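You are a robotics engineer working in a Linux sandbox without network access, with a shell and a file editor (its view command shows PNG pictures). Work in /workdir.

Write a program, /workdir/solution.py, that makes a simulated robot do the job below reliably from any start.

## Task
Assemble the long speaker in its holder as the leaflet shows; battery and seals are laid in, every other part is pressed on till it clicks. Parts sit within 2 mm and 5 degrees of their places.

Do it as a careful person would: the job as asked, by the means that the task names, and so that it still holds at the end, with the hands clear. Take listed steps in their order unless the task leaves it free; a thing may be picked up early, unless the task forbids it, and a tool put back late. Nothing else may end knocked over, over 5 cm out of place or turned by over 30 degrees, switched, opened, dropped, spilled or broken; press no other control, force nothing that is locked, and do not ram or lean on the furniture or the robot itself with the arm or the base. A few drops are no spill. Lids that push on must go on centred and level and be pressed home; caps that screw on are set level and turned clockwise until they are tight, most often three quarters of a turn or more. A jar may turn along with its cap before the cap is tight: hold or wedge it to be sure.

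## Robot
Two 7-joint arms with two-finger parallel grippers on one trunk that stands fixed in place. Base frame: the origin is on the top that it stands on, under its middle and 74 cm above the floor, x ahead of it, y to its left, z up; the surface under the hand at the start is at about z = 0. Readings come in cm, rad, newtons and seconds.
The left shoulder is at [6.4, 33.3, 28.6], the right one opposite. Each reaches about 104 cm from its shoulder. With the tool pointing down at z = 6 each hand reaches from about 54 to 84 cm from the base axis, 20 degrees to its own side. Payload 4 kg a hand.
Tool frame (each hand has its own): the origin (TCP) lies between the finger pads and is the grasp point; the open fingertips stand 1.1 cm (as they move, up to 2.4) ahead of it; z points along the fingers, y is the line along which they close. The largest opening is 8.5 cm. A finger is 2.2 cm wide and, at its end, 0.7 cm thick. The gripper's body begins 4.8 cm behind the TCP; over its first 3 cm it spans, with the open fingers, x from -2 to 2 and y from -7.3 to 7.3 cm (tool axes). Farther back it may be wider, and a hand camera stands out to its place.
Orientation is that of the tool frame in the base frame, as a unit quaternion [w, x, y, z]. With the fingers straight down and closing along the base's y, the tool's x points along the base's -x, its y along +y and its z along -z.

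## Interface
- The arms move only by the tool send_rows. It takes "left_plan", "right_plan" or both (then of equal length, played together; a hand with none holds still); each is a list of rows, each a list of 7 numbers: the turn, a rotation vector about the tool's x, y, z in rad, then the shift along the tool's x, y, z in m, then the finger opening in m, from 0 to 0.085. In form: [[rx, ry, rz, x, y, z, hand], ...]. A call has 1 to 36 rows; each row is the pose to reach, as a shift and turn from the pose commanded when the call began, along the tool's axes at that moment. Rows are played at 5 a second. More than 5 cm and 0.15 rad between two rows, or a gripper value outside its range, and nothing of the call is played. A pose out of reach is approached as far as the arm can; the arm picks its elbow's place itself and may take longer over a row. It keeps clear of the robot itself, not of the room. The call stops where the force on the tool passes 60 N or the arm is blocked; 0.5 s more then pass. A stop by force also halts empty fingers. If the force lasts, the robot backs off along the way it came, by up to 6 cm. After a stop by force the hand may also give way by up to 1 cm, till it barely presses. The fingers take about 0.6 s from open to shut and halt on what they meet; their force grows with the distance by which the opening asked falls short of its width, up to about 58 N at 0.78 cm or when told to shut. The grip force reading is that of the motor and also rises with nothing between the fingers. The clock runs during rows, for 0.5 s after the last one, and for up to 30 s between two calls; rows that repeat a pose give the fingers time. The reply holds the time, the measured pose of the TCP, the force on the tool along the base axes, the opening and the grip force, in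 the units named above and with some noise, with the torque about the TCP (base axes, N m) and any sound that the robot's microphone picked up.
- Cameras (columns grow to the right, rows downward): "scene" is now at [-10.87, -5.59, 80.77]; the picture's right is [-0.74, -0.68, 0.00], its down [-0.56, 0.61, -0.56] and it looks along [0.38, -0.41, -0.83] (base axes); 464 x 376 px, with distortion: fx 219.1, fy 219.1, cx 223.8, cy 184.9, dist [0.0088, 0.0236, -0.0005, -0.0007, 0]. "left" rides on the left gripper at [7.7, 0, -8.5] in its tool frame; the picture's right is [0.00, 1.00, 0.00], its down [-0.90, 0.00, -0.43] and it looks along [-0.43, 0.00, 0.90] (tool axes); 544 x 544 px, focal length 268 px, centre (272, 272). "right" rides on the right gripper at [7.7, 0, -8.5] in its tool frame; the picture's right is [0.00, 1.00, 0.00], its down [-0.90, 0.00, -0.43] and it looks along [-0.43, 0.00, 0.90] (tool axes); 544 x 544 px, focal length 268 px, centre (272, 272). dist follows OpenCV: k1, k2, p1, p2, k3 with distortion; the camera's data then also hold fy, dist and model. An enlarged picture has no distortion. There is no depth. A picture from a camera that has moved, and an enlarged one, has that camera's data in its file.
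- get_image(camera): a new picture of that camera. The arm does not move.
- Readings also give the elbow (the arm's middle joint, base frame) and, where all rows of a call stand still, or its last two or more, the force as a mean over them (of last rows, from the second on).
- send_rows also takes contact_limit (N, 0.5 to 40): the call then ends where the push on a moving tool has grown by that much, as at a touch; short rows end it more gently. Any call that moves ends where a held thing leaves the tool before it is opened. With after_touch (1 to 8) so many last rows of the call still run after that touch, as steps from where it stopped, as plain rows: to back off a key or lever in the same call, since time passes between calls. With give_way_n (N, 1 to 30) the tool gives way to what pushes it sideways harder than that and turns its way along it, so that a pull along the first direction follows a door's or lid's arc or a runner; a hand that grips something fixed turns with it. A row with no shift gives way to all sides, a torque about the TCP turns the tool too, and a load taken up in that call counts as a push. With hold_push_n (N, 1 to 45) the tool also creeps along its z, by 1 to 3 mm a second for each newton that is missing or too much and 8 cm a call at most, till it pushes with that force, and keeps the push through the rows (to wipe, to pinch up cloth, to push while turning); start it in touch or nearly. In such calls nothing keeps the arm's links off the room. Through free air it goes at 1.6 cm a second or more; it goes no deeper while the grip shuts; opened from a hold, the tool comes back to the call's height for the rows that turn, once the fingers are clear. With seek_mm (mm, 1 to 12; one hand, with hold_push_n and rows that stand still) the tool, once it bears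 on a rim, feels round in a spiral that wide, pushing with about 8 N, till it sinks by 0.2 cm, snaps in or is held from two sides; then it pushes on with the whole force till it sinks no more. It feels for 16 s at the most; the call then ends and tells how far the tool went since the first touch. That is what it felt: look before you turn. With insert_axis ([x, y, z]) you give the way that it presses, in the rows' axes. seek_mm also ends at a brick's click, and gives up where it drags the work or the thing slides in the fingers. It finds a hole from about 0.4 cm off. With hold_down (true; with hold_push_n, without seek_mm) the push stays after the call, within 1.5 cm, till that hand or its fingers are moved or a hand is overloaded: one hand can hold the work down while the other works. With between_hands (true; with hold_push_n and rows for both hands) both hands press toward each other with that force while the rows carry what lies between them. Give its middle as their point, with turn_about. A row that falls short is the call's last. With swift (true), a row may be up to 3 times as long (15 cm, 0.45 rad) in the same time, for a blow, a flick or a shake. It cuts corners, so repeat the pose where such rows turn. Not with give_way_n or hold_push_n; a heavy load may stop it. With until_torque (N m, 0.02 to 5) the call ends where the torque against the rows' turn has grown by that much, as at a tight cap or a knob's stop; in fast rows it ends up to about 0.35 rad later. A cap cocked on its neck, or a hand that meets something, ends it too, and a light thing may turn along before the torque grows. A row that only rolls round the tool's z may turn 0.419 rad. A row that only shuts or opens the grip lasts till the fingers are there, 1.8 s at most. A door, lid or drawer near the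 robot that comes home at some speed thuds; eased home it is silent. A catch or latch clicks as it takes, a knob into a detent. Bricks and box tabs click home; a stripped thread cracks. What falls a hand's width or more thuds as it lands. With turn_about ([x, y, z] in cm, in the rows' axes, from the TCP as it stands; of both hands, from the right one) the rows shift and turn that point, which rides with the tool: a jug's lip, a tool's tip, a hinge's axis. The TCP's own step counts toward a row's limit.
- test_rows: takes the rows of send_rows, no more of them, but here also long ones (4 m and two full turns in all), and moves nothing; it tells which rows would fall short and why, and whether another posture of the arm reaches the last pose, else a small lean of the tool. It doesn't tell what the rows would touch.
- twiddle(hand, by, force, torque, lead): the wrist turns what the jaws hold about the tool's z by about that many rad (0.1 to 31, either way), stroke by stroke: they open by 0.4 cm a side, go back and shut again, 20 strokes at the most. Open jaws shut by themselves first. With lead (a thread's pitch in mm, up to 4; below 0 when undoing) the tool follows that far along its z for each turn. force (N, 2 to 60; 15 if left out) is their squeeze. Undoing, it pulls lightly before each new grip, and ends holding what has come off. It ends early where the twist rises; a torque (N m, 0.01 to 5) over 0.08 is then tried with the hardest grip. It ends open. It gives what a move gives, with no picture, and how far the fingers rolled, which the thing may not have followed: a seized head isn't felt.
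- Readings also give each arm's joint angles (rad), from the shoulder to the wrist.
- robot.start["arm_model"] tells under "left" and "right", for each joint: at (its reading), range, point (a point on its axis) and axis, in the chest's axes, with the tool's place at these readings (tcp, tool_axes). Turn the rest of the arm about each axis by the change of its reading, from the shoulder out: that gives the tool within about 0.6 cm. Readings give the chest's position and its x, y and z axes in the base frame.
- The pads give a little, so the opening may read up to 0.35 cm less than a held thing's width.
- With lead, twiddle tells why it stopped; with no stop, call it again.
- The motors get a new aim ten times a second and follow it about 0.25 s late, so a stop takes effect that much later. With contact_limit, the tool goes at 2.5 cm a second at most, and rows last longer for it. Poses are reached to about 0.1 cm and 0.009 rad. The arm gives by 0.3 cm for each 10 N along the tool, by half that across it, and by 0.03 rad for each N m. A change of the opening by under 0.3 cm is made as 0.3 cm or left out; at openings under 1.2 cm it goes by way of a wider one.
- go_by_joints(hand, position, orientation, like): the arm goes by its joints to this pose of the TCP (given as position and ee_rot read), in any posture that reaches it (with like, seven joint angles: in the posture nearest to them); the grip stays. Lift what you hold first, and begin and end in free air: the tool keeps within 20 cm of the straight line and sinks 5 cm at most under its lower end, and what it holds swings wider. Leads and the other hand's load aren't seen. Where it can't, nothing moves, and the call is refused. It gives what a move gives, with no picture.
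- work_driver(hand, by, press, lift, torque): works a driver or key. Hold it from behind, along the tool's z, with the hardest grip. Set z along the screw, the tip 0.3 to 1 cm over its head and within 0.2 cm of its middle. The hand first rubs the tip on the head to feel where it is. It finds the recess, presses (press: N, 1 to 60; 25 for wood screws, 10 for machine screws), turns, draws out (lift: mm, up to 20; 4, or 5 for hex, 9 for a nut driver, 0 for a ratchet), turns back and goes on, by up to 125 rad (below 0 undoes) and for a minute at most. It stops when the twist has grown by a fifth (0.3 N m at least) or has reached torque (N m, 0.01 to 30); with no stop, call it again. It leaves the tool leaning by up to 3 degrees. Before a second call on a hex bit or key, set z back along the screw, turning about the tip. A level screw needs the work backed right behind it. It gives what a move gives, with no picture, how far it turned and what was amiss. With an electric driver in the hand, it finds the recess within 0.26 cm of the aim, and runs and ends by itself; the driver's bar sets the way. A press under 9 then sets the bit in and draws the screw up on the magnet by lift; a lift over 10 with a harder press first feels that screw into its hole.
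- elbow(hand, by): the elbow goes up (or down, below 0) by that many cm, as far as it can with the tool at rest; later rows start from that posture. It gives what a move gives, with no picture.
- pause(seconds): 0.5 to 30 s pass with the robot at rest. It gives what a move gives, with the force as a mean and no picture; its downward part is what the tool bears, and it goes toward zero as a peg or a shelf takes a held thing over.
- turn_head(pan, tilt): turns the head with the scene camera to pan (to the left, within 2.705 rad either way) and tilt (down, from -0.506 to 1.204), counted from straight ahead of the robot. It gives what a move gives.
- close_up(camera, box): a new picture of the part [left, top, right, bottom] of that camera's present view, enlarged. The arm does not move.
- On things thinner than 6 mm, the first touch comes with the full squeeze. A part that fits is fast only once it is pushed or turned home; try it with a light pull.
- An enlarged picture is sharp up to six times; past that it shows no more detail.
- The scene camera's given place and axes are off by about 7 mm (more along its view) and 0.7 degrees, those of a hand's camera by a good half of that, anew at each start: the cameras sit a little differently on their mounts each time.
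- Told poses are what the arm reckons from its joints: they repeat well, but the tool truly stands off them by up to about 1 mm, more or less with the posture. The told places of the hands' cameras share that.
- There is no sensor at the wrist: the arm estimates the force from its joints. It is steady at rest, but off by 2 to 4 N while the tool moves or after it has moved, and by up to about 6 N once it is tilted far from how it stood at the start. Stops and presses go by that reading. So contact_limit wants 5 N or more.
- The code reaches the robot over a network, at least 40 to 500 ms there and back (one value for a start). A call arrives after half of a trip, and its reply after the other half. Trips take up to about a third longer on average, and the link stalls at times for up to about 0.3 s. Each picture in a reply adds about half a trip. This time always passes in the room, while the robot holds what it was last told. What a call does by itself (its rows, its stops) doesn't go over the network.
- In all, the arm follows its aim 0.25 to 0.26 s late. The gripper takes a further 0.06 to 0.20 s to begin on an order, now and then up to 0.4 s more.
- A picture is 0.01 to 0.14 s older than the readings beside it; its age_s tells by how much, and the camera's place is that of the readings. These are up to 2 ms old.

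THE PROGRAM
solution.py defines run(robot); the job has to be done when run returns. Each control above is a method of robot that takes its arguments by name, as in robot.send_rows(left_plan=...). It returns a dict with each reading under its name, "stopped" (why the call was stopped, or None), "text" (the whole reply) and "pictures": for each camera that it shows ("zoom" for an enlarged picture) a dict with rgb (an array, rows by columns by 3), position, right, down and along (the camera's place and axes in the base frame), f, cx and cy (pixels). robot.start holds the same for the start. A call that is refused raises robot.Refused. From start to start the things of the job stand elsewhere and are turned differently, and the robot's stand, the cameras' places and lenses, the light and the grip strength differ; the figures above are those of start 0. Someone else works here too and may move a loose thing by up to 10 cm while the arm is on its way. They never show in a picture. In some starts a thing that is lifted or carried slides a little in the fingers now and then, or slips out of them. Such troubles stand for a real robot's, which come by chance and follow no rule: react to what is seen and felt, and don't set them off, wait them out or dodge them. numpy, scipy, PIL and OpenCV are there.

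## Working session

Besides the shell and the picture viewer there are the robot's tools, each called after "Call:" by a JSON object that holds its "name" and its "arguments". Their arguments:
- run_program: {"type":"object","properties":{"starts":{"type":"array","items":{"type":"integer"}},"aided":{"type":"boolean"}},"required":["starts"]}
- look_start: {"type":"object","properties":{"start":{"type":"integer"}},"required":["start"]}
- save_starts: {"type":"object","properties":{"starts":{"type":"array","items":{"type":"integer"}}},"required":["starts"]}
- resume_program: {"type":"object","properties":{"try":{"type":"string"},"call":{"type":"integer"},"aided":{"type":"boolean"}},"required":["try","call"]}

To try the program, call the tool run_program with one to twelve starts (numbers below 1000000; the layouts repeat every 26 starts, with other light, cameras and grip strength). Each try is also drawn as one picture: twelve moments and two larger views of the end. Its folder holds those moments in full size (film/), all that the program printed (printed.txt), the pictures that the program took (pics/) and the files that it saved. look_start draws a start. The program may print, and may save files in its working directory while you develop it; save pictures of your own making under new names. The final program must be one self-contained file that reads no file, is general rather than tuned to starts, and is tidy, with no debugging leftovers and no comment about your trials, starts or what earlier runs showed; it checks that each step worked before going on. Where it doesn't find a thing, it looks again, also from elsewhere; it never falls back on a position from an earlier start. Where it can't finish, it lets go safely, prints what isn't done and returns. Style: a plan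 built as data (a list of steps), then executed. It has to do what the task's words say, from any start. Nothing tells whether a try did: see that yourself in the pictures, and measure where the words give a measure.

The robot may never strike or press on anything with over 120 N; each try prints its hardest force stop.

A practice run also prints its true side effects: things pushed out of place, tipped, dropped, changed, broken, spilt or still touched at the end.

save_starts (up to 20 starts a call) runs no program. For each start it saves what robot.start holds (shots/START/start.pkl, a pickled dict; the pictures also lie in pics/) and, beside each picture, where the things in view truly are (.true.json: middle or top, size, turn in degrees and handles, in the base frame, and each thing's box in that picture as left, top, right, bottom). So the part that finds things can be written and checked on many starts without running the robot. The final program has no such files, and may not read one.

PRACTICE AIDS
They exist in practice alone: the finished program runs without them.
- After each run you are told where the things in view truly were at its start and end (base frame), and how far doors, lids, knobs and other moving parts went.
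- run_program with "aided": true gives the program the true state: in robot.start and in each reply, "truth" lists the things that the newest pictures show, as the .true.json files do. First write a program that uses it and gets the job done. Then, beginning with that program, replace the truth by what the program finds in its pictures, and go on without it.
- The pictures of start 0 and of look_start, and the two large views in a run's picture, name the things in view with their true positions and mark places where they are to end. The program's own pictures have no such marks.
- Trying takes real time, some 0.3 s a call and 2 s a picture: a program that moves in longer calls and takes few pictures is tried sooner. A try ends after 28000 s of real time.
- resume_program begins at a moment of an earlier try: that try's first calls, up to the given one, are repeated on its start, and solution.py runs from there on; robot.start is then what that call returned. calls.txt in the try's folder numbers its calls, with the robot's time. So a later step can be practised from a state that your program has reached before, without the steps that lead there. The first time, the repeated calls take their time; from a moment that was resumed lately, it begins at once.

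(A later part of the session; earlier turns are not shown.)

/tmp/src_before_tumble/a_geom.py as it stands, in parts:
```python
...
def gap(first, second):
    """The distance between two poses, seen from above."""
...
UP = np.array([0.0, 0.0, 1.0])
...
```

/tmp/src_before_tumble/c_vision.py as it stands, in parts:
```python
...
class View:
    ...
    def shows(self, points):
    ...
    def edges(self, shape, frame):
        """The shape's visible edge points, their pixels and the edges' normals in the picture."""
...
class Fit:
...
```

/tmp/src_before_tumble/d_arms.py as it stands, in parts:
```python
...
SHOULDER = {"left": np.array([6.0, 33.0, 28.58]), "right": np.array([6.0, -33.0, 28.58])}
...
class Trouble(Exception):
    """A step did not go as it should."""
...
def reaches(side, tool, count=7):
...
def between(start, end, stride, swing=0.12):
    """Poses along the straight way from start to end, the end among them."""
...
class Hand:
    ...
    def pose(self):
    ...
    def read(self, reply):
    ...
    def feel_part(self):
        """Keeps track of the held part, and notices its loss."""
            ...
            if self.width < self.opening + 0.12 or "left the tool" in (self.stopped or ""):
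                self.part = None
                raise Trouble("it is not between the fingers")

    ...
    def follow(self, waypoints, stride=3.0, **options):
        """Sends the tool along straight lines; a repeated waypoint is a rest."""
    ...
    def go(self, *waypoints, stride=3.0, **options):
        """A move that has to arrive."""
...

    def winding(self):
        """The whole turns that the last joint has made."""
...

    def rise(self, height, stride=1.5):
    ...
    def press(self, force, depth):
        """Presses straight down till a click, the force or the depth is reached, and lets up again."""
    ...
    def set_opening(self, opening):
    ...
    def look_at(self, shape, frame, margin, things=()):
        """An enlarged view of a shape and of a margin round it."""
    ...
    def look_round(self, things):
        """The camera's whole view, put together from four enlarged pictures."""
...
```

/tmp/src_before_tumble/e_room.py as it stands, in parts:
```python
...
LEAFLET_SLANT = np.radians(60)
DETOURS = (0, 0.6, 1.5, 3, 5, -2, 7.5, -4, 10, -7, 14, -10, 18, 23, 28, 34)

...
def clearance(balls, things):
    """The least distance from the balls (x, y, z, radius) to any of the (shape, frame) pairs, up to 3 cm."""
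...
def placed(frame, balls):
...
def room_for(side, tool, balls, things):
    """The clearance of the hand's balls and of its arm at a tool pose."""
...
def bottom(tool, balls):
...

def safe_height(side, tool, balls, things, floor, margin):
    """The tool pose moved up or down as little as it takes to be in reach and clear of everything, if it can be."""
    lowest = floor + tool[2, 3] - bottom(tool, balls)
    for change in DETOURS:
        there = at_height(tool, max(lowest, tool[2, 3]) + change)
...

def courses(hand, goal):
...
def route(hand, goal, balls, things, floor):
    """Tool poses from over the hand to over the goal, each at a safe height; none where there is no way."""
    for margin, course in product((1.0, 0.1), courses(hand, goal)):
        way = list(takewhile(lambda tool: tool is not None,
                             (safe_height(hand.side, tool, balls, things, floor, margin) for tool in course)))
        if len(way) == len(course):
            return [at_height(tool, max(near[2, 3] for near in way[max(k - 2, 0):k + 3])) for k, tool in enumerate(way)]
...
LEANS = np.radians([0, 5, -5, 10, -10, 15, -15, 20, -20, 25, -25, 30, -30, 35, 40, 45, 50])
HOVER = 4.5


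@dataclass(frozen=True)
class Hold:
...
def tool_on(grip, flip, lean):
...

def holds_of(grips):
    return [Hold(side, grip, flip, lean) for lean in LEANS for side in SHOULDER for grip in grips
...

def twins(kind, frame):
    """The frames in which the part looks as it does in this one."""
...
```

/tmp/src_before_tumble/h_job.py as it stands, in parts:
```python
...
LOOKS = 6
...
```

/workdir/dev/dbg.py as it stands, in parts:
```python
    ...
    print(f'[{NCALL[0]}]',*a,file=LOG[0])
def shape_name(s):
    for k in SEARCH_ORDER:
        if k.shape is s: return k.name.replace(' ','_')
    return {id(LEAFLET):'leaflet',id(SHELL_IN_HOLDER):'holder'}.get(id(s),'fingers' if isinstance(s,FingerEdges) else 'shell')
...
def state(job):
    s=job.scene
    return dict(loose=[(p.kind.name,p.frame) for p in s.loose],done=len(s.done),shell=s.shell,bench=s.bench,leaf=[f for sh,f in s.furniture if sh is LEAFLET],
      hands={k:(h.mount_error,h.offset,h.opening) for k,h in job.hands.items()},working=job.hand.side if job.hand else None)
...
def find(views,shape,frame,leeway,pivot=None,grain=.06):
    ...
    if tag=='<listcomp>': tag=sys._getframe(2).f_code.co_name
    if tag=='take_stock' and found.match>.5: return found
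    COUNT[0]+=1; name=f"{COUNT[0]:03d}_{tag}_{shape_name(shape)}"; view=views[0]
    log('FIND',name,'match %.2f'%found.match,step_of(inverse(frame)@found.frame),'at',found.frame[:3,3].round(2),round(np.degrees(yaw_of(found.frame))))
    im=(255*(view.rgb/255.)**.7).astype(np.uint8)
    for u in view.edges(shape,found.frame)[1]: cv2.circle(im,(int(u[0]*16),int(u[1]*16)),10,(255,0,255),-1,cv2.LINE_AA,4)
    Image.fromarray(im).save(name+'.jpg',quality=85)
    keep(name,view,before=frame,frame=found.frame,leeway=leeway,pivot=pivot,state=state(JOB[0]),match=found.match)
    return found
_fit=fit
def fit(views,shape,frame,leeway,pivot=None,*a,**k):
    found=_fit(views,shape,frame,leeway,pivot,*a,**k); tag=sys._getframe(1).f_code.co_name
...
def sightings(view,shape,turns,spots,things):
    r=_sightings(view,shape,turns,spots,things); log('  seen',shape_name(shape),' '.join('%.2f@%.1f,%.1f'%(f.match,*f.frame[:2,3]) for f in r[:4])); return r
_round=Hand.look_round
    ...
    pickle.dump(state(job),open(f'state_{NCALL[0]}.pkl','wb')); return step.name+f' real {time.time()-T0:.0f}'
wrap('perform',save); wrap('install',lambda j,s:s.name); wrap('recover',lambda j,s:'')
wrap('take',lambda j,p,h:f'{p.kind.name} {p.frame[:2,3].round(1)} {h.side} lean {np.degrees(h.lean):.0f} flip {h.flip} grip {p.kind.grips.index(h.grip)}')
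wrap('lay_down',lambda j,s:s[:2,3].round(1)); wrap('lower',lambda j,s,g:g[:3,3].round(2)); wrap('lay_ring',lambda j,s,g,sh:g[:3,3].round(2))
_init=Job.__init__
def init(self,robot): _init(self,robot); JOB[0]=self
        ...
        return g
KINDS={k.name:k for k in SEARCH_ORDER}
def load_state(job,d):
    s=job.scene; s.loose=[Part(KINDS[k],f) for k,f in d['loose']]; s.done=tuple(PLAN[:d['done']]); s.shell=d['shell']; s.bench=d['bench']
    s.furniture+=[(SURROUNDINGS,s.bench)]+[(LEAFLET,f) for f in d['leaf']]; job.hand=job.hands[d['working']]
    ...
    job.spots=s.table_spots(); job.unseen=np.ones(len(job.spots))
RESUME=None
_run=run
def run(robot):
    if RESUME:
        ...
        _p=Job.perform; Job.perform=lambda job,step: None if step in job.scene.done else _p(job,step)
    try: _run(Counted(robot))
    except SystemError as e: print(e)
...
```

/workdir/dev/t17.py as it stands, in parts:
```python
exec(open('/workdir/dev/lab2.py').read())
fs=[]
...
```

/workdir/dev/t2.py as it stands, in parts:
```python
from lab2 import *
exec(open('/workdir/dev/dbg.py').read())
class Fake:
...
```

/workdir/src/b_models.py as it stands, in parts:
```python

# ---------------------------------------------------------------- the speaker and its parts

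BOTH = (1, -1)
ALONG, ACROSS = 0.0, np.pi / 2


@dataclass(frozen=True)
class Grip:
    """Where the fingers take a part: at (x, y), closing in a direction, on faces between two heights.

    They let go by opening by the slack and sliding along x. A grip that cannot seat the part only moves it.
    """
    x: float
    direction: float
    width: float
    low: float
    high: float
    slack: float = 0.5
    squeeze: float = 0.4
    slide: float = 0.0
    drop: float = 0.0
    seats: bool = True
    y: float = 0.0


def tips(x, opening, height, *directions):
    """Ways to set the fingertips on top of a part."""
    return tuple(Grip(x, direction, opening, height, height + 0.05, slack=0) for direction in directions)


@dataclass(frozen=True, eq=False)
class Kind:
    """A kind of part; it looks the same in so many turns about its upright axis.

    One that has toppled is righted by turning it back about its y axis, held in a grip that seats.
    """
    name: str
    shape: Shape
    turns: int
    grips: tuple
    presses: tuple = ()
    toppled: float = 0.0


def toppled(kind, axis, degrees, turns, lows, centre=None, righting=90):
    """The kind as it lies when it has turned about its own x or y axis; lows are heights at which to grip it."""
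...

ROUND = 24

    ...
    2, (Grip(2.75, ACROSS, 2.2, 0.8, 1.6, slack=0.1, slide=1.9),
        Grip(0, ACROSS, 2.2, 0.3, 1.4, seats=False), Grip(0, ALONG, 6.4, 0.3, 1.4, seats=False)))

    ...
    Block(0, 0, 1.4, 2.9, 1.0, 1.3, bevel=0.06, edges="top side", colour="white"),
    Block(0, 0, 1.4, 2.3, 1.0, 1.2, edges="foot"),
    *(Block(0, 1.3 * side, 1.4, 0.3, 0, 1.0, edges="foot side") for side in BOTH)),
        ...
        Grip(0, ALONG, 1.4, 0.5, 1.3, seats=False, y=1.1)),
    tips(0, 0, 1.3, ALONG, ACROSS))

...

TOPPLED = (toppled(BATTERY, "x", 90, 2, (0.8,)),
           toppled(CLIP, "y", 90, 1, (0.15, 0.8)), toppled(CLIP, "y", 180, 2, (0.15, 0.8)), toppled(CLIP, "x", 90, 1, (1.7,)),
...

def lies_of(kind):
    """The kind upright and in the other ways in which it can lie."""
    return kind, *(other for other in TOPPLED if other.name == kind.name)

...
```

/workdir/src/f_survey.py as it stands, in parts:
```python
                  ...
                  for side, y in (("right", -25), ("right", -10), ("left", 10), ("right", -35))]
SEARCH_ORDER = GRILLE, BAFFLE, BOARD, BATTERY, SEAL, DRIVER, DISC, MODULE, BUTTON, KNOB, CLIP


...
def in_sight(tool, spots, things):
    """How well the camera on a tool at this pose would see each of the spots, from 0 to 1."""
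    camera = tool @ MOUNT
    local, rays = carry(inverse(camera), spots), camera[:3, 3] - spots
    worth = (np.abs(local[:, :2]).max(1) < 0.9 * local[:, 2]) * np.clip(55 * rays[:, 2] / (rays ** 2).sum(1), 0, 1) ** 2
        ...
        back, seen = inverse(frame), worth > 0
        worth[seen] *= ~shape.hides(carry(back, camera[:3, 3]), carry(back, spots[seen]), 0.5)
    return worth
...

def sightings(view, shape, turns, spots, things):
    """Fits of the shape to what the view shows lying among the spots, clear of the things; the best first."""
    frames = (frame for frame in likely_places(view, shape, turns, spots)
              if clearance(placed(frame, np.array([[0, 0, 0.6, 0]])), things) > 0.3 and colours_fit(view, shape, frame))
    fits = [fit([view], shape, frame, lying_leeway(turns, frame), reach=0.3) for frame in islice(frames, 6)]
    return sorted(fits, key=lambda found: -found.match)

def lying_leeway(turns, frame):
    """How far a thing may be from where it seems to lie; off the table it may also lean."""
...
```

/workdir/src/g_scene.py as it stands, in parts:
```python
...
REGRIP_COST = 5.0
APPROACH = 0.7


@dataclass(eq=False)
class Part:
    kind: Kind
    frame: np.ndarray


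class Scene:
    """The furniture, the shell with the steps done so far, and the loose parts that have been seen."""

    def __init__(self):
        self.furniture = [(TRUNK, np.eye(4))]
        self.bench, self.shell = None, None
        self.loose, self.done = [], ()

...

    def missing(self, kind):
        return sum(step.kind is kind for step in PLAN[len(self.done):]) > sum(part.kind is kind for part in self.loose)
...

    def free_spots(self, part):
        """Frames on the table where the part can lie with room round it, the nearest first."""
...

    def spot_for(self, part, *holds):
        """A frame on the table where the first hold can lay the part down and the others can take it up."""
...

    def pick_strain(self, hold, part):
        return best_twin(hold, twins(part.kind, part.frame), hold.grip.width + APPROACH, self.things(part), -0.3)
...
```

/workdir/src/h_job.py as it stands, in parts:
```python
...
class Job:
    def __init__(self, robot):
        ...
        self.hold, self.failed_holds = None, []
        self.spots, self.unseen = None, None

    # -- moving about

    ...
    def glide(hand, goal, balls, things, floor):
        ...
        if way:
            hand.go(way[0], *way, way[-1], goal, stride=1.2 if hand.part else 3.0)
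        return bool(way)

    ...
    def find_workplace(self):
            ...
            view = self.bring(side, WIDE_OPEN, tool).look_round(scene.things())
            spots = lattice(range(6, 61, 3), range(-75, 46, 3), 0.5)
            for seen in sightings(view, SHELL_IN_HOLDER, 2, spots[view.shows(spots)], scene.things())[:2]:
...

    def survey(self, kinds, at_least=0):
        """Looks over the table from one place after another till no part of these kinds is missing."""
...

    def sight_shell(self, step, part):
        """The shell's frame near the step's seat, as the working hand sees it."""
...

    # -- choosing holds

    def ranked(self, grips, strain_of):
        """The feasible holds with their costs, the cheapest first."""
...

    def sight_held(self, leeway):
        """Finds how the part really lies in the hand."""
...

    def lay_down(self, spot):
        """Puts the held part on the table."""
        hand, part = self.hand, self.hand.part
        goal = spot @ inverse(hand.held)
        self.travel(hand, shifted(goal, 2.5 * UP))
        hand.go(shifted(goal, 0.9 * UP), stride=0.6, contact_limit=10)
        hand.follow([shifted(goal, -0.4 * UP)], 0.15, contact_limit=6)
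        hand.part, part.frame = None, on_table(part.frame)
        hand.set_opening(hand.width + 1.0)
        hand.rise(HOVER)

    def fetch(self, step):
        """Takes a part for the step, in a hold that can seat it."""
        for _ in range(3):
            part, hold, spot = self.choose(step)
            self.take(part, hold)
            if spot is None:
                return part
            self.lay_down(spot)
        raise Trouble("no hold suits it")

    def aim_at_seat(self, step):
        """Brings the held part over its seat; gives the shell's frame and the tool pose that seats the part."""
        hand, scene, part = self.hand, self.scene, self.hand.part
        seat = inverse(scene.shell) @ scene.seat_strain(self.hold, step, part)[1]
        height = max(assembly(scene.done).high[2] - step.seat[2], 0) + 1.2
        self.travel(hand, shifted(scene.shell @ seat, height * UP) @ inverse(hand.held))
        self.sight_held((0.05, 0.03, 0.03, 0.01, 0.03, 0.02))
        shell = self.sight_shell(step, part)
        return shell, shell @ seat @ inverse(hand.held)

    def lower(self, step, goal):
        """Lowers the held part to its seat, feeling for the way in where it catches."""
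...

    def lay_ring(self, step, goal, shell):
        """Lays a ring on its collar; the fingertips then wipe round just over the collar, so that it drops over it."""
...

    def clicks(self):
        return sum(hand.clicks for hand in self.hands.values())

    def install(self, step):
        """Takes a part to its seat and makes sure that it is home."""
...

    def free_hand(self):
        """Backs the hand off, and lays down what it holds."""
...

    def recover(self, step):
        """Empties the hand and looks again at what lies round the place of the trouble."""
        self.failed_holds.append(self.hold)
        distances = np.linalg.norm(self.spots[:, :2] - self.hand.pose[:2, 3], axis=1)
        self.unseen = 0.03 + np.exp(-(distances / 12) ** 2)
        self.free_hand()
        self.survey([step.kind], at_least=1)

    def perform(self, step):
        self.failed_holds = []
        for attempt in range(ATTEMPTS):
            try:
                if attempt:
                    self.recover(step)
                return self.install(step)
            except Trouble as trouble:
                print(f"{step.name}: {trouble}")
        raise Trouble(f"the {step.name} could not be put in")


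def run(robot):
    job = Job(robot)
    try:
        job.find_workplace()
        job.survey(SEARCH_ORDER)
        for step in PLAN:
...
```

```bash
cd /workdir/dev && python - <<'E'
from sub import *
between('src/b_models.py','def toppled(kind, axis','ROUND = 24','''def toppled(kind, axis, degrees, turns, righting=90, centre=None):
    """The kind as it lies after a turn about its own x or y axis; a round one is gripped at a height on its axis."""
    shape = kind.shape.turned(turn("y", np.radians(degrees)) @ turn("z", np.pi / 2 * (axis == "x")))
    length, width, top = shape.high - shape.low
    if centre:
        x, _, z = carry(shape.lie, centre * UP)
        grips = [Grip(x, ACROSS, width, max(z - 0.8, 0.12), z + 0.7)]
    else:
        grips = [grip for low in (max(top - 1.25, 0.15), top - 0.55) for grip in (
            *(Grip(x, ACROSS, width, low, top) for x in (0, -0.6, 0.6)),
            *(Grip(0, ALONG, length, low, top, seats=False, y=side * (width / 2 - 0.5)) for side in BOTH))]
    for low, high in (block.bounds(shape.lie) for block in shape.blocks if kind.walls):
        (x, y, _), size = ((low + high) / 2).round(3), (high - low).round(3)
        if high[2] > top - 0.01 and size[0] < 0.35:
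            grips += [Grip(x, ALONG, size[0], top - 0.55, top, seats=False)]
        if high[2] > top - 0.01 and size[1] < 0.35:
            grips += [Grip(x + aside, ACROSS, size[1], top - 0.55, top, y=y) for aside in (0, -0.75)]
    return Kind(kind.name, shape, turns, tuple(dict.fromkeys(grips)), righting=np.radians(righting))


''')
sub('src/b_models.py',"""    toppled: float = 0.0
""","""    walls: bool = False
    righting: float = 0.0
""")
sub('src/b_models.py',"""    One that has toppled is righted by turning it back about its y axis, held in a grip that seats.
""","""    Thin walls can be pinched. One that has toppled is righted by a turn about its y axis, in a grip that seats.
""")
sub('src/b_models.py','Block(0, 0, 1.4, 2.3, 1.0, 1.2, edges="foot")','Block(0, 0, 1.4, 2.3, 1.0, 1.3, edges="foot")')
sub('src/b_models.py',"    tips(0, 0, 1.3, ALONG, ACROSS))","    tips(0, 0, 1.3, ALONG, ACROSS), walls=True)")
sub('src/b_models.py',"Grip(0, ALONG, 6.4, 0.3, 1.4, seats=False)))","Grip(0, ALONG, 6.4, 0.3, 1.4, seats=False),\n        Grip(0, ALONG, 6.4, 0.8, 1.6, seats=False)),\n    tips(0, 0, 1.6, ALONG, ACROSS))")
between('src/b_models.py','TOPPLED = (','def lies_of','''TOPPLED = (toppled(BATTERY, "x", 90, 2),
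           toppled(CLIP, "y", 90, 1), toppled(CLIP, "y", 180, 2), toppled(CLIP, "x", 90, 1),
           toppled(MODULE, "x", 90, 1), toppled(MODULE, "x", 180, 2), toppled(MODULE, "y", 90, 1),
           toppled(DRIVER, "y", 59.5, 1, 60, 2.1), toppled(DRIVER, "y", 180, ROUND, 100, 2.1),
           toppled(DISC, "y", 180, ROUND, 120, 0.7),
           toppled(BUTTON, "y", 90, 1, 90, 0.55), toppled(KNOB, "y", 90, 1, 90, 0.75))


''')
between('src/b_models.py','def lies_of','\n\n\n# ------','''def lies_of(kind):
    """All the ways in which a kind of part can lie, the upright one first."""
    return [other for other in KINDS + TOPPLED if other.name == kind.name]''')
sub('src/b_models.py','TOPPLED = (toppled(BATTERY','KINDS = GRILLE, BAFFLE, BOARD, BATTERY, SEAL, DRIVER, DISC, MODULE, BUTTON, KNOB, CLIP\nTOPPLED = (toppled(BATTERY')
sub('src/f_survey.py','SEARCH_ORDER = GRILLE, BAFFLE, BOARD, BATTERY, SEAL, DRIVER, DISC, MODULE, BUTTON, KNOB, CLIP\n','')
sub('src/f_survey.py','def lying_leeway','''def identify(view, kinds, place, things):
    """The best fit of any of the kinds to what lies near the place, and that kind."""
    guesses = [(kind, seen.frame @ flat_pose(0, 0, 0, yaw))
               for kind in kinds for seen in sightings(view, kind.shape, kind.turns, place[None], things)[:1]
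               for yaw in ((0, np.pi) if kind.turns == 1 else (0,))]
    fits = [(find([view], kind.shape, frame, lying_leeway(kind.turns, frame)), kind) for kind, frame in guesses]
    return max(fits, key=lambda pair: pair[0].match, default=(Fit(pose(place), 0.0), kinds[0]))


def lying_leeway''')
sub('src/f_survey.py','''    camera = tool @ MOUNT
''','''    camera, spots = tool @ MOUNT, spots + 0.5 * UP
''')
sub('src/f_survey.py',"carry(back, spots[seen]), 0.5)","carry(back, spots[seen]), 0.2)")
sub('src/f_survey.py','''def sightings(view, shape, turns, spots, things):
    """Fits of the shape to what the view shows lying among the spots, clear of the things; the best first."""
''','''def sightings(view, shape, turns, spots, things):
    """Fits of the shape to what the view shows lying among the spots, clear of the things; the best first."""
    if len(spots) == 0:
        return []
''')

# ---- holds
between('src/e_room.py','def holds_of(grips):','def twins(','''@cache
def holds_of(kind, grips):
    """The holds in these grips; in those on a toppled part the open fingers must clear the part itself."""
    holds = [Hold(side, grip, flip, lean) for lean in LEANS for side in SHOULDER for grip in grips
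             for flip in (False, True) if not flip or grip.x or grip.y or kind.turns == 1]
    return [hold for hold in holds if not kind.righting or straddles(kind, hold.grip, hold.flip, hold.lean)]


@cache
def straddles(kind, grip, flip, lean):
    balls = placed(tool_on(grip, flip, lean), gripper_balls(round(grip.width + APPROACH, 2)))
    return clearance(np.vstack([balls + (0, 0, height, 0) for height in (0, 0.25)]), [(kind.shape, np.eye(4))]) > 0.17


def righted(kind, hold):
    """The pose over a spot in which a toppled part falls towards upright, if the hold can turn it that far."""
    angle = min(kind.righting, 1.19 - hold.lean if hold.flip else hold.lean + 0.66)
    if not hold.grip.seats or angle < kind.righting - 0.45:
        return None
    frame = kind.shape.turned(turn("y", -angle)).lie @ kind.shape.back
    return shifted(frame, max(0.1 - bottom(frame @ hold.tool, gripper_balls(round(hold.grip.width, 2))), 0) * UP)


''')
sub('src/e_room.py',"HOVER = 4.5\n","HOVER = 4.5\nAPPROACH = 0.7\n")
sub('src/g_scene.py',"APPROACH = 0.7\n","")
# ---- routes
sub('src/e_room.py',"def safe_height(side, tool, balls, things, floor, margin):","def safe_height(side, tool, balls, things, floor, margin, detours):")
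sub('src/e_room.py',"    for change in DETOURS:","    for change in detours:")
sub('src/e_room.py',"DETOURS = (0, 0.6, 1.5, 3, 5, -2, 7.5, -4, 10, -7, 14, -10, 18, 23, 28, 34)","DETOURS = (0, 0.6, 1.5, 2.2, 3, 4, 5, -2, 6, 7.5, -4, 10, -7, 14, -10, 18, 23, 28, 34)")
between('src/e_room.py','    for margin, course in product((1.0, 0.1)','        if len(way)','''    for (margin, detours), course in product(((0.8, DETOURS[:11]), (0.8, DETOURS), (0.1, DETOURS)), courses(hand, goal)):
        way = list(takewhile(lambda tool: tool is not None,
                             (safe_height(hand.side, tool, balls, things, floor, margin, detours) for tool in course)))
''')
sub('src/d_arms.py','''    def winding(self):''','''    def lift_elbow(self):
        """Puts the elbow up again where it has drifted aside."""
        if abs(self.joints[2]) > 0.5:
            try:
                self.read(self.robot.elbow(hand=self.side, by=15))
            except self.robot.Refused:
                return
            self.feel_part()

    def winding(self):''')
sub('src/d_arms.py','''                self.part = None
                raise''','''                self.part.lost, self.part = True, None
                raise''')

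# ---- plan and scene
between('src/g_scene.py','@dataclass(frozen=True)\nclass Step:','@cache','''@dataclass(frozen=True)
class Step:
    """A part and its seat (x, y, z of its underside) in the shell's frame.

    Once it is less than entry over the seat it is past every edge that could catch it. A part that does not click is
    only laid in; a ring goes over a collar of the given radius.
    """
    name: str
    kind: Kind
    seat: tuple
    entry: float
    free_along: bool = False
    clicks: bool = True
    collar: float = 0.0


PLAN = [
    Step("battery", BATTERY, (-5.0, 0, 1.2), 0.35, clicks=False),
    Step("battery clip", CLIP, (-3.6, 0, 1.9), 0.5, free_along=True),
    Step("board", BOARD, (4.8, 0, 1.8), 0.35),
    Step("module", MODULE, (2.1, 0, 1.96), 0.27, free_along=True),
    Step("baffle", BAFFLE, (0, 0, 4.23), 0.35),
    Step("first seal", SEAL, (-6.6, 0, 5.23), 0.55, clicks=False, collar=1.8),
    Step("second seal", SEAL, (2.8, 0, 5.23), 0.55, clicks=False, collar=1.8),
    Step("first driver", DRIVER, (-6.6, 0, 3.78), 0.45),
    Step("second driver", DRIVER, (2.8, 0, 3.78), 0.45),
    Step("bass disc", DISC, (-1.9, 0, 4.73), 0.3),
    Step("button", BUTTON, (7.6, -1.5, 5.35), 0.4),
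    Step("knob", KNOB, (7.6, 1.1, 5.35), 0.4),
    Step("grille", GRILLE, (-1.9, 0, 5.23), 0.35),
]


''')
between('src/g_scene.py','@dataclass(eq=False)\nclass Part:','class Scene:','''@dataclass(eq=False)
class Part:
    """A loose part; after a fall it is doubtful how it lies, till it has been seen from close by."""
    kind: Kind
    frame: np.ndarray
    doubtful: bool = False
    lost: bool = False


''')
between('src/g_scene.py','    def missing(self, kind):','    def free_spots','''    def parts(self, kind):
        return [part for part in self.loose if part.kind.name == kind.name]

    def missing(self, kind):
        return sum(step.kind is kind for step in PLAN[len(self.done):]) > len(self.parts(kind))

    def over_shell(self, frame):
        return HOLDER.box.outside(carry(inverse(self.shell), frame[:3, 3])) < 0

    def settled(self, frame):
        return frame if self.over_shell(frame) else on_table(frame)

    def taken(self, kind, frame):
        """Whether something known lies at the frame that could be mistaken for a part of this kind."""
        seats = [self.shell @ pose(step.seat) for step in self.done if step.kind is kind]
        return any(gap(other, frame) < 1.2 for other in [*seats, *self.decoys, *(part.frame for part in self.loose)])

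    def table_spots(self):
        """Places on the table where a part might lie."""
        spots = carry(self.bench, lattice(range(-30, 58, 3), range(-33, 41, 3), 0))
        fixed = [*self.furniture, (HOLDER, self.shell)]
        return spots[[clearance(np.array([[*spot[:2], 0.5, 0]]), fixed) > 0.2 for spot in spots]]

    def shell_spots(self):
        """Places in or on the shell, and on the holder, where a part might have fallen."""
        level = 5.3 if any(step.kind is BAFFLE for step in self.done) else 1.3
        return carry(self.shell, np.vstack([lattice(range(-8, 9, 2), (-1.2, 1.2), level),
                                            lattice(range(-9, 10, 3), (-4, 4), 1.3)]))

''')
between('src/g_scene.py','    def spot_for(','    def pick_strain','''    def spot_for(self, part, first, second=None, landing=np.eye(4)):
        """A frame over the table where the first hold can lay the part down, and the second can take it up."""
        things = self.things(part)
        for spot in self.free_spots(part):
            frames = twins(part.kind, spot)
            cost, frame = best_twin(first, [twin @ landing for twin in frames], first.grip.width + 1.0, things, 0.8)
            if cost < 1.5 and (not second or best_twin(second, frames, second.grip.width + 1.0, things, 0.8)[0] < 1.5):
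                return frame
        return None

''')
sub('src/g_scene.py',"self.loose, self.done = [], ()","self.loose, self.done, self.decoys = [], (), []")

# ---- job
J='src/h_job.py'
sub(J,"        self.spots, self.unseen = None, None\n","        self.spots, self.unseen = None, None\n        self.shell = None\n")
between(J,"        if way:\n            hand.go(way[0]","        return bool(way)",'''        stops = [way[0], *way, way[-1], goal] if way else []
        for first in range(0, len(stops), 12):
            hand.lift_elbow()
            hand.go(*stops[first:first + 12], stride=1.5 if hand.part else 3.0)
''')
sub(J,"lattice(range(6, 61, 3), range(-75, 46, 3), 0.5)","lattice(range(6, 61, 3), range(-75, 46, 3), 0)")
between(J,"    def survey(self","    def sight_shell",'''    def survey(self, kinds, fallen=None):
        """Looks over the table from one place after another till no part of these kinds is missing."""
        for look in range(LOOKS):
            if (look or not fallen) and not any(map(self.scene.missing, kinds)):
                return
            things, balls = self.scene.things(), gripper_balls(WIDE_OPEN)
            free = [(side, tool) for side, tool in outlooks()
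                    if reaches(side, tool) and room_for(side, tool, balls, things) >= 3]
            worth = [in_sight(tool, self.spots, things) @ self.unseen * (1 if side == self.hand.side else 0.7)
                     for side, tool in free]
            side, tool = free[np.argmax(worth)]
            self.take_stock(self.bring(side, WIDE_OPEN, tool).look_round(()), fallen)

    def search_round(self, place, kind):
        """Forgets what is lost, and looks for a part of that kind however it lies, first near the place."""
        scene = self.scene
        scene.loose = [part for part in scene.loose if not part.lost]
        self.spots = np.vstack([scene.table_spots(), scene.shell_spots()])
        self.unseen = 0.03 + np.exp(-(np.linalg.norm(self.spots[:, :2] - place[:2], axis=1) / 12) ** 2)
        self.survey([kind], kind)

    def take_stock(self, view, fallen=None):
        """Forgets the parts that are gone from the view, and adds the missing ones that it shows."""
        scene, gripper = self.scene, view.hiders[:1]
        for part in [part for part in scene.loose if not scene.over_shell(part.frame)]:
            shape, view.hiders = part.kind.shape, gripper + scene.things(part)
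            if (view.shows(carry(part.frame, shape.corners)).all()
                    and find([view], shape, part.frame, lying_leeway(part.kind.turns, part.frame), grain=0.1).match < 0.35):
                scene.loose.remove(part)
        for kind in filter(scene.missing, KINDS):
            view.hiders = gripper + scene.things()
            lies, spots = lies_of(kind) if kind is fallen else [kind], self.spots[view.shows(self.spots + 0.5 * UP)]
            seen = [found for level in set(spots[:, 2] if kind is fallen else [0]) for lie in lies
                    for found in sightings(view, lie.shape, lie.turns, spots[spots[:, 2] == level], scene.things())[:4]]
            self.confirm_parts(lies, [found for found in seen if found.match > 0.35 and not scene.taken(kind, found.frame)])
        self.unseen *= 1 - 0.9 * in_sight(self.hand.pose, self.spots, scene.things())

    def confirm_parts(self, lies, seen):
        """Takes an enlarged look at each of the likeliest sightings, and keeps the best ones as parts."""
        scene, kind, looks = self.scene, lies[0], []
        while seen and len(looks) < 6 and scene.missing(kind):
            frame = max(seen, key=lambda found: found.match).frame
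            seen = [found for found in seen if gap(found.frame, frame) > 1.5]
            view = self.hand.look_at(kind.shape, frame, 1.5, scene.things())
            looks.append(identify(view, lies, scene.settled(frame)[:3, 3], scene.things()))
            least = 0.65 if seen and len(looks) < 6 else 0.5
            for found, lie in sorted(looks, key=lambda look: -look[0].match):
                if found.match > least and scene.missing(kind) and not scene.taken(kind, found.frame):
                    scene.loose.append(Part(lie, scene.settled(found.frame), doubtful=len(lies) > 1))

''')
between(J,"    def sight_shell","    # -- choosing holds",'''    def sight_shell(self, step, hiders):
        """Finds the shell's frame near the step's seat, as the working hand sees it."""
        scene = self.scene
        view = self.hand.look_at(SHELL, scene.shell, 0, hiders)
        leeway = 0.12, 0.12, 0.05, 0.002, 0.002, 0.005
        found = find([view], assembly(scene.done), scene.shell, leeway, scene.shell @ pose(step.seat))
        if found.match < 0.4:
            raise Trouble("the shell is not to be seen")
        self.shell = found.frame

    def sight_seat(self, step):
        """The frame of a part that lies at the step's seat, and how far it is aside and above; none where none does."""
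        scene, shape = self.scene, step.kind.shape
        self.hand.set_opening(WIDE_OPEN)
        self.sight_shell(step, [(shape, scene.shell @ pose(step.seat))] * (shape.radius < 6))
        seat = self.shell @ pose(step.seat)
        view = self.hand.look_at(shape, seat, 0.8, [(assembly(scene.done), scene.shell)])
        found = find([view], shape, seat, (0.15, 0.15, 0.15, 0.05, 0.05, 0.03 * (step.kind.turns != ROUND)))
        if found.match < 0.45 or not colours_fit(view, shape, found.frame):
            return None, np.inf, np.inf
        errors = carry(inverse(seat) @ found.frame, shape.corners * (0.8, 0.8, 0)) - shape.corners * (0.8, 0.8, 0)
        return found.frame, np.linalg.norm(errors[:, :2], axis=1).max(), errors[:, 2].max()

''')
between(J,"    def ranked(self","    def sight_held",'''    def ranked(self, kind, grips, strain_of):
        """The feasible holds with their costs, the cheapest first."""
        costs = {hold: hold.cost + strain_of(hold)[0] + 1.5 * (hold.side != self.hand.side)
                 + 3 * sum(map(hold.resembles, self.failed_holds)) for hold in holds_of(kind, tuple(grips))}
        return {hold: costs[hold] for hold in sorted(costs, key=costs.get) if costs[hold] < np.inf}

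    def ways_to_seat(self, step, part, picking):
        """Ways (cost, part, hold, spot) to pick an upright part: for its seat at once, or to regrip it at a spot."""
        scene = self.scene
        seating = self.ranked(step.kind, [grip for grip in step.kind.grips if grip.seats],
                              lambda hold: scene.seat_strain(hold, step, part))
        ways = [(seating[hold] + picking[hold], part, hold, None) for hold in seating if hold in picking]
        pairs = [(picking[first] + 2 * seating[second] + REGRIP_COST, first, second)
                 for first in list(picking)[:3] for second in list(seating)[:2]]
        for cost, first, second in sorted(pairs, key=lambda pair: pair[0]):
            if all(cost < way[0] for way in ways) and (spot := scene.spot_for(part, first, second)) is not None:
                ways.append((cost, part, first, spot))
        return ways

    def ways_to_right(self, part, picking):
        """A way to pick a toppled part: to turn it towards upright, or to lay it where that can be done."""
        least = min(picking.values(), default=0)
        turning = ((hold, righted(part.kind, hold)) for hold in picking if picking[hold] < least + 12)
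        choices = [(hold, None, landing) for hold, landing in islice((pair for pair in turning if pair[1] is not None), 3)]
        choices += [(hold, Hold(hold.side, part.kind.grips[0], True, -0.35), np.eye(4)) for hold in list(picking)[:3]]
        for hold, second, landing in choices:
            if (spot := self.scene.spot_for(part, hold, second, landing)) is not None:
                return [(picking[hold] + 3 * REGRIP_COST, part, hold, spot)]
        return []

    def choose(self, step):
        """The handiest part for the step, the hold to pick it with, and where to lay it first if that is needed."""
        scene, ways, parts = self.scene, [], self.scene.parts(step.kind)
        for part in [part for part in parts if scene.over_shell(part.frame)] or parts:
            picking = self.ranked(part.kind, part.kind.grips, lambda hold: scene.pick_strain(hold, part))
            ways += self.ways_to_right(part, picking) if part.kind.righting else self.ways_to_seat(step, part, picking)
        if not ways:
            raise Trouble("no hand can take it from where it lies" if parts else "it is not to be found")
        return min(ways, key=lambda way: way[0])[1:]

    # -- handling parts

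    def inspect(self, part, hold):
        """Brings the hand over the part and looks at it; tells whether it lies as the hold needs it to."""
        scene, kind = self.scene, part.kind
        self.hold, expected = hold, scene.pick_strain(hold, part)[1]
        hand = self.bring(hold.side, min(hold.grip.width + 2.5, WIDE_OPEN), shifted(expected @ hold.tool, HOVER * UP))
        view = hand.look_at(kind.shape, expected, 1.0, [(assembly(scene.done), scene.shell)])
        found = find([view], kind.shape, expected, lying_leeway(kind.turns, expected))
        other, lie = identify(view, lies_of(kind), expected[:3, 3], scene.things(part)) if part.doubtful else (found, kind)
        if max(found.match, other.match) < 0.4:
            scene.decoys += [part.frame] * part.doubtful
            scene.loose.remove(part)
            raise Trouble("it is no longer where it was")
        as_expected = other.match < found.match + 0.04
        part.kind, part.frame = (kind, scene.settled(found.frame)) if as_expected else (lie, scene.settled(other.frame))
        part.doubtful = False
        return as_expected and strain(hand.side, part.frame @ hold.tool, hold.grip.width + APPROACH, scene.things(part), -0.45) < np.inf

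    def take(self, part, hold):
        """Picks up the part that the hand is over."""
        hand, grip, tool = self.hand, hold.grip, part.frame @ hold.tool
        hand.opening = grip.width + APPROACH
        hand.go(shifted(tool, (part.kind.shape.high[2] - grip.low + 0.5) * UP), contact_limit=15)
        if hand.follow([tool, tool], 0.4, contact_limit=10) and hand.pose[2, 3] > tool[2, 3] + 0.2:
            raise Trouble("the fingers meet something")
        hand.set_opening(grip.width - grip.squeeze)
        hand.part, hand.held = part, inverse(hand.pose) @ part.frame
        hand.feel_part()
        self.sight_held((0.1, 0.025 + abs(hand.width - grip.width), 0.025, 0.005, 0.005, 0.02))
        hand.rise(1.5)

''')
between(J,"    def lay_down(self","    def aim_at_seat",'''    def lay_down(self, spot):
        """Puts the held part on the table; how it lies is not known where it was set down leaning."""
        hand, part = self.hand, self.hand.part
        goal = spot @ inverse(hand.held)
        self.travel(hand, shifted(goal, 2.5 * UP))
        hand.go(shifted(goal, 0.9 * UP), stride=0.6, contact_limit=10)
        hand.follow([shifted(goal, -0.4 * UP)], 0.15, contact_limit=6)
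        hand.part, part.frame, part.lost = None, on_table(part.frame), spot[2, 2] < 0.99
        hand.set_opening(hand.width + 1.0)
        hand.rise(HOVER)

    def fetch(self, step):
        """Takes a part for the step, upright and in a hold that can seat it."""
        for _ in range(8):
            part, hold, spot = self.choose(step)
            if self.inspect(part, hold):
                self.take(part, hold)
                if spot is None:
                    return part
                self.lay_down(spot)
                if part.lost:
                    self.search_round(spot[:3, 3], step.kind)
        raise Trouble("no hold suits it")

''')
between(J,"    def aim_at_seat","    def lower(",'''    def aim_at_seat(self, step):
        """Brings the held part over its seat; gives the tool pose that seats the part."""
        hand, scene, part = self.hand, self.scene, self.hand.part
        seat = inverse(scene.shell) @ scene.seat_strain(self.hold, step, part)[1]
        height = max(assembly(scene.done).high[2] - step.seat[2], 0) + 1.0
        self.travel(hand, shifted(scene.shell @ seat, height * UP) @ inverse(hand.held))
        self.sight_held((0.05, 0.03, 0.03, 0.01, 0.03, 0.02))
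        self.sight_shell(step, [(part.kind.shape, part.frame)])
        return self.shell @ seat @ inverse(hand.held)

''')
between(J,"    def lay_ring(","    def clicks(",'''    def let_go(self):
        hand, grip = self.hand, self.hold.grip
        hand.part = None
        hand.set_opening(grip.width + grip.slack + 0.1 * (grip.slide > 0))
        if grip.slide:
            hand.follow([shifted(hand.pose, self.scene.shell[:3, 0] * grip.slide)], 0.25)
            hand.set_opening(grip.width - 0.6)
        hand.follow([shifted(hand.pose, 4 * UP)], 0.5)

    def put_in(self, step):
        """Takes a part to the step's seat and leaves it there."""
        part = self.fetch(step)
        goal = self.aim_at_seat(step)
        self.lower(step, goal)
        if step.clicks:
            self.hand.press(13, self.hand.pose[2, 3] - goal[2, 3] + 0.15)
        self.let_go()
        return part

    def wipe(self, step, tool):
        """Sweeps the shut fingertips round just over the collar, so that a ring that has caught on it drops."""
        hand, opening = self.hand, self.hand.opening
        path = wiping_path(pose((*carry(self.shell, step.seat)[:2], tool[2, 3] + 0.24), tool[:3, :3]), step.collar + 0.17)
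        hand.opening = 0.0
        hand.go(shifted(path[0], UP), stride=0.8)
        hand.follow([*path, path[0], shifted(path[0], UP)], 0.3)
        hand.opening = opening

    def press_home(self, step, part):
        """Presses the part with the fingertips: firmly where it has to click, else lightly."""
        seats, things = twins(step.kind, self.shell @ pose(step.seat)), self.scene.things(part)
        choices = self.ranked(step.kind, step.kind.presses, lambda hold: best_twin(hold, seats, hold.grip.width, things, 0.05))
        if not choices:
            raise Trouble("no hand can press it")
        hold = next(iter(choices))
        tool = best_twin(hold, seats, hold.grip.width, things, 0.05)[1] @ hold.tool
        hand = self.bring(hold.side, hold.grip.width, shifted(tool, HOVER * UP))
        if step.collar:
            self.wipe(step, tool)
        hand.go(shifted(tool, 1.2 * UP), stride=1, contact_limit=10)
        hand.follow([shifted(tool, -0.3 * UP)], 0.15, contact_limit=6)
        hand.press(52 if step.clicks else 12, 0.8)
        hand.follow([shifted(hand.pose, UP)], 0.5)
        hand.rise(HOVER - 1)

    def sits(self, step, part):
        """Makes sure by sight that a part that is only laid in lies in its seat."""
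        frame, aside, above = self.sight_seat(step)
        if frame is None:
            part.lost = True
            raise Trouble("it is not at its seat")
        part.frame = frame
        return aside < 0.2 and above < 0.22

''')
between(J,"    def install(","    def free_hand(",'''    def install(self, step, part, clicks):
        """Puts a part in, unless one already lies at the seat, and presses till it is home."""
        part = part or self.put_in(step)
        for _ in range(3):
            if not step.clicks or self.clicks() == clicks:
                self.press_home(step, part)
            if self.clicks() > clicks if step.clicks else self.sits(step, part):
                self.scene.loose.remove(part)
                self.scene.done += (step,)
                return
        raise Trouble("it does not click" if step.clicks else "it lies askew")

''')
between(J,"    def recover(","def run(robot)",'''    def recover(self, step):
        """Empties the hand and looks again round the place of the trouble; gives a part that has fallen into its seat."""
        scene, place = self.scene, self.hand.pose[:3, 3]
        self.failed_holds.append(self.hold)
        self.free_hand()
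        for part in scene.loose:
            if part.lost and gap(part.frame, scene.shell @ pose(step.seat)) < 0.8:
                frame, aside, above = self.sight_seat(step)
                if frame is not None:
                    part.frame, part.lost = frame, False
                    if aside < 0.3 and above < step.entry + 0.3:
                        return part
        return self.search_round(place, step.kind)

    def perform(self, step):
        self.failed_holds, clicks = [], self.clicks()
        for attempt in range(ATTEMPTS):
            try:
                return self.install(step, self.recover(step) if attempt else None, clicks)
            except Trouble as trouble:
                print(f"{step.name}: {trouble}")
        raise Trouble(f"the {step.name} could not be put in")


''')
sub(J,"job.survey(SEARCH_ORDER)","job.survey(KINDS)")

D='dev/dbg.py'
sub(D,"""    for k in SEARCH_ORDER:
        if k.shape is s: return k.name.replace(' ','_')""","""    for k in KINDS+TOPPLED:
        if k.shape is s: return kname(k)""")
sub(D,"def shape_name(s):","def kname(k): return k.name.replace(' ','_')+(str(lies_of(k).index(k)) if k.righting else '')\ndef shape_name(s):")
sub(D,"(p.kind.name,p.frame) for p in s.loose]","(kname(p.kind),p.frame) for p in s.loose if not p.lost]")
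sub(D,"KINDS={k.name:k for k in SEARCH_ORDER}","BYNAME={**{k.name:k for k in KINDS},**{kname(k):k for k in KINDS+TOPPLED}}")
sub(D,"Part(KINDS[k],f)","Part(BYNAME[k],f)")
between(D,"wrap('perform',save)","_init=Job","""wrap('perform',save); wrap('install',lambda j,s,p,c:s.name+(' IN SEAT' if p else '')); wrap('recover',lambda j,s:'')
wrap('inspect',lambda j,p,h:f'{kname(p.kind)} {p.frame[:3,3].round(1)} {h.side} lean {np.degrees(h.lean):.0f} flip {h.flip} grip {p.kind.grips.index(h.grip)} w {h.grip.width:.1f}')
wrap('lay_down',lambda j,s:f'{s[:3,3].round(1)} tilt {np.degrees(np.arccos(min(1,s[2,2]))):.0f}'); wrap('lower',lambda j,s,g:g[:3,3].round(2))
_seat=Job.sight_seat
def sight_seat(j,s): r=_seat(j,s); log('SEAT aside %.2f above %.2f'%r[1:]); return r
Job.sight_seat=sight_seat
""")
sub(D,"""    if tag=='take_stock' and found.match>.5: return found
""","""    if tag=='take_stock' and found.match>.5: return found
    if tag=='identify': return found
""")
sub(D,"_fit=fit\n","""_identify=identify
def identify(view,kinds,place,things):
    found,kind=r=_identify(view,kinds,place,things); COUNT[0]+=1; name=f"{COUNT[0]:03d}_identify_{kname(kind)}"
    log('IDENT',name,'match %.2f'%found.match,'at',found.frame[:3,3].round(2),round(np.degrees(yaw_of(found.frame))),'tilt',round(np.degrees(np.arccos(min(1,found.frame[2,2])))))
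    draw(view,kind.shape,found.frame,name); keep(name,view,place=place,frame=found.frame,state=state(JOB[0]),match=found.match)
    return r
def draw(view,shape,frame,name):
    im=(255*(view.rgb/255.)**.7).astype(np.uint8)
    for u in view.edges(shape,frame)[1]: cv2.circle(im,(int(u[0]*16),int(u[1]*16)),10,(255,0,255),-1,cv2.LINE_AA,4)
    Image.fromarray(im).save(name+'.jpg',quality=85)
_fit=fit
""")
between(D,"    im=(255*(view.rgb/255.)**.7).astype(np.uint8)\n    for u in view.edges(shape,found.frame)","    keep(name,view,before","    draw(view,shape,found.frame,name)\n")
sub(D,"r=_sightings(view,shape,turns,spots,things); log('  seen',","r=_sightings(view,shape,turns,spots,things); r and log('  seen' if len(spots)>1 else '    zoom',")
between(D,"RESUME=None","    try: _run(",'''RESUME=None; FALLEN=None
_run=run
def run(robot):
    if RESUME:
        d=pickle.load(open(RESUME,'rb')); d=d.get('state',d)
        NCALL[0]=FALLEN or int(RESUME.split('_')[-1][:-4]); Job.find_workplace=lambda job: load_state(job,d)
        _p=Job.perform; Job.perform=lambda job,step: None if step in job.scene.done else _p(job,step)
        if FALLEN:
            _put=Job.put_in
            def put_in(job,step):
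                Job.put_in=_put; h=job.hand; h.opening=h.width
                p=min(job.scene.parts(step.kind),key=lambda p:gap(p.frame,h.pose)); p.lost=True; p.frame=h.pose; raise Trouble('resumed after a fall')
            Job.put_in=put_in
''')
sub('dev/lab2.py',"KINDS={k.name:k for k in SEARCH_ORDER}","def kname(k): return k.name.replace(' ','_')+(str(lies_of(k).index(k)) if k.righting else '')\nBYNAME={**{k.name:k for k in KINDS},**{kname(k):k for k in KINDS+TOPPLED}}")
sub('dev/lab2.py',"Part(KINDS[k],f)","Part(BYNAME[k],f)")
E
cat > t18.py <<'E'
exec(open('/workdir/dev/lab2.py').read())
# regression: identify() on old confirm_part pictures
for run in sys.argv[1:]:
  last=None
  for f in sorted(glob.glob(f'/workdir/runs/{run}/*confirm_part*.pkl'))[:26]:
    v=kept(f); sc=scene_of(v.d['state']); k=BYNAME[f.split('confirm_part_')[1][:-4]]; v.hiders+=sc.things()
    t=time.time(); found,kind=identify(v,[k],on_table(v.d['before'])[:3,3],sc.things())
    print(os.path.basename(f)[:3],k.name,'%.2f->%.2f'%(v.d['match'],found.match),'%.2f %d'%(gap(found.frame,v.d['frame']),np.degrees(yaw_of(found.frame)-yaw_of(v.d['frame']))%(360/k.turns) if k.turns<3 else 0),'%.1fs'%(time.time()-t),end=' | ')
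  print()
E
python t18.py 037_start31 037_start29 035_start27
```

```text
006 grille 0.86->0.87 0.00 0 0.6s | 007 baffle 0.61->0.61 0.00 0 1.3s | 008 baffle 0.36->0.61 0.01 180 1.1s | 009 board 0.70->0.70 0.00 0 1.0s | 010 board 0.43->0.70 0.03 180 1.1s | 011 battery 0.76->0.77 0.00 0 0.4s | 012 seal 0.76->0.77 0.00 0 0.5s | 013 seal 0.79->0.79 0.00 0 0.5s | 014 driver 0.67->0.63 0.01 0 0.5s | 015 driver 0.65->0.65 0.00 0 0.4s | 016 bass disc 0.69->0.69 0.00 0 0.4s | 017 module 0.67->0.63 0.00 179 0.4s | 018 button 0.72->0.72 0.00 0 0.2s | 019 knob 0.62->0.62 0.00 0 0.4s | 020 clip 0.31->0.34 0.10 175 0.5s | 023 clip 0.64->0.65 0.00 0 0.6s | 057 seal 0.70->0.71 0.01 0 0.4s | 
006 grille 0.77->0.76 0.00 179 0.4s | 007 baffle 0.55->0.55 0.00 0 1.0s | 008 baffle 0.34->0.55 0.02 180 1.3s | 009 board 0.52->0.52 0.00 359 1.3s | 010 board 0.28->0.52 0.01 180 1.1s | 011 seal 0.71->0.71 0.00 0 0.4s | 012 driver 0.57->0.54 0.01 0 0.4s | 013 driver 0.55->0.53 0.01 0 0.4s | 014 bass disc 0.56->0.56 0.00 0 0.3s | 015 module 0.52->0.51 0.00 0 0.3s | 016 button 0.63->0.63 0.01 0 0.2s | 017 knob 0.54->0.54 0.00 0 0.3s | 018 clip 0.59->0.60 0.01 0 0.6s | 020 seal 0.67->0.67 0.00 0 0.5s | 024 battery 0.70->0.69 0.00 0 0.4s | 041 clip 0.41->0.37 0.00 179 0.6s | 043 clip 0.41->0.37 0.00 179 0.6s | 046 clip 0.38->0.32 0.00 179 0.6s | 050 clip 0.41->0.44 0.03 0 0.6s | 051 clip 0.39->0.36 0.01 179 0.5s | 052 clip 0.25->0.36 1.03 46 0.5s | 054 clip 0.35->0.32 0.03 178 0.6s | 055 clip 0.21->0.28 1.68 179 0.7s | 
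006 grille 0.75->0.75 0.00 179 0.5s | 007 baffle 0.62->0.62 0.00 0 1.4s | 008 baffle 0.29->0.62 0.00 179 1.3s | 009 board 0.61->0.61 0.00 0 1.1s | 010 board 0.33->0.61 0.04 180 1.2s | 011 seal 0.76->0.76 0.00 0 0.4s | 012 seal 0.76->0.76 0.01 0 0.3s | 013 driver 0.62->0.61 0.01 0 0.5s | 014 driver 0.63->0.60 0.01 0 0.4s | 015 bass disc 0.61->0.61 0.00 0 0.3s | 016 module 0.64->0.62 0.00 179 0.4s | 017 button 0.72->0.72 0.00 0 0.2s | 018 knob 0.59->0.59 0.00 0 0.3s | 019 clip 0.75->0.74 0.00 179 0.6s | 030 battery 0.67->0.69 0.01 179 0.5s | 031 seal 0.75->0.75 0.00 0 0.5s | 035 seal 0.76->0.76 0.00 0 0.5s | 049 seal 0.75->0.75 0.00 0 0.4s | 061 seal 0.77->0.77 0.00 0 0.4s | 064 seal 0.77->0.77 0.00 0 0.4s | 079 clip 0.33->0.26 0.37 0 0.6s | 103 clip 0.40->0.42 0.02 179 0.7s | 118 clip 0.40->0.39 0.00 0 0.7s | 129 clip 0.39->0.37 0.56 0 0.7s | 141 clip 0.47->0.43 0.03 0 0.7s | 142 clip 0.35->0.29 0.00 0 0.4s | 
```

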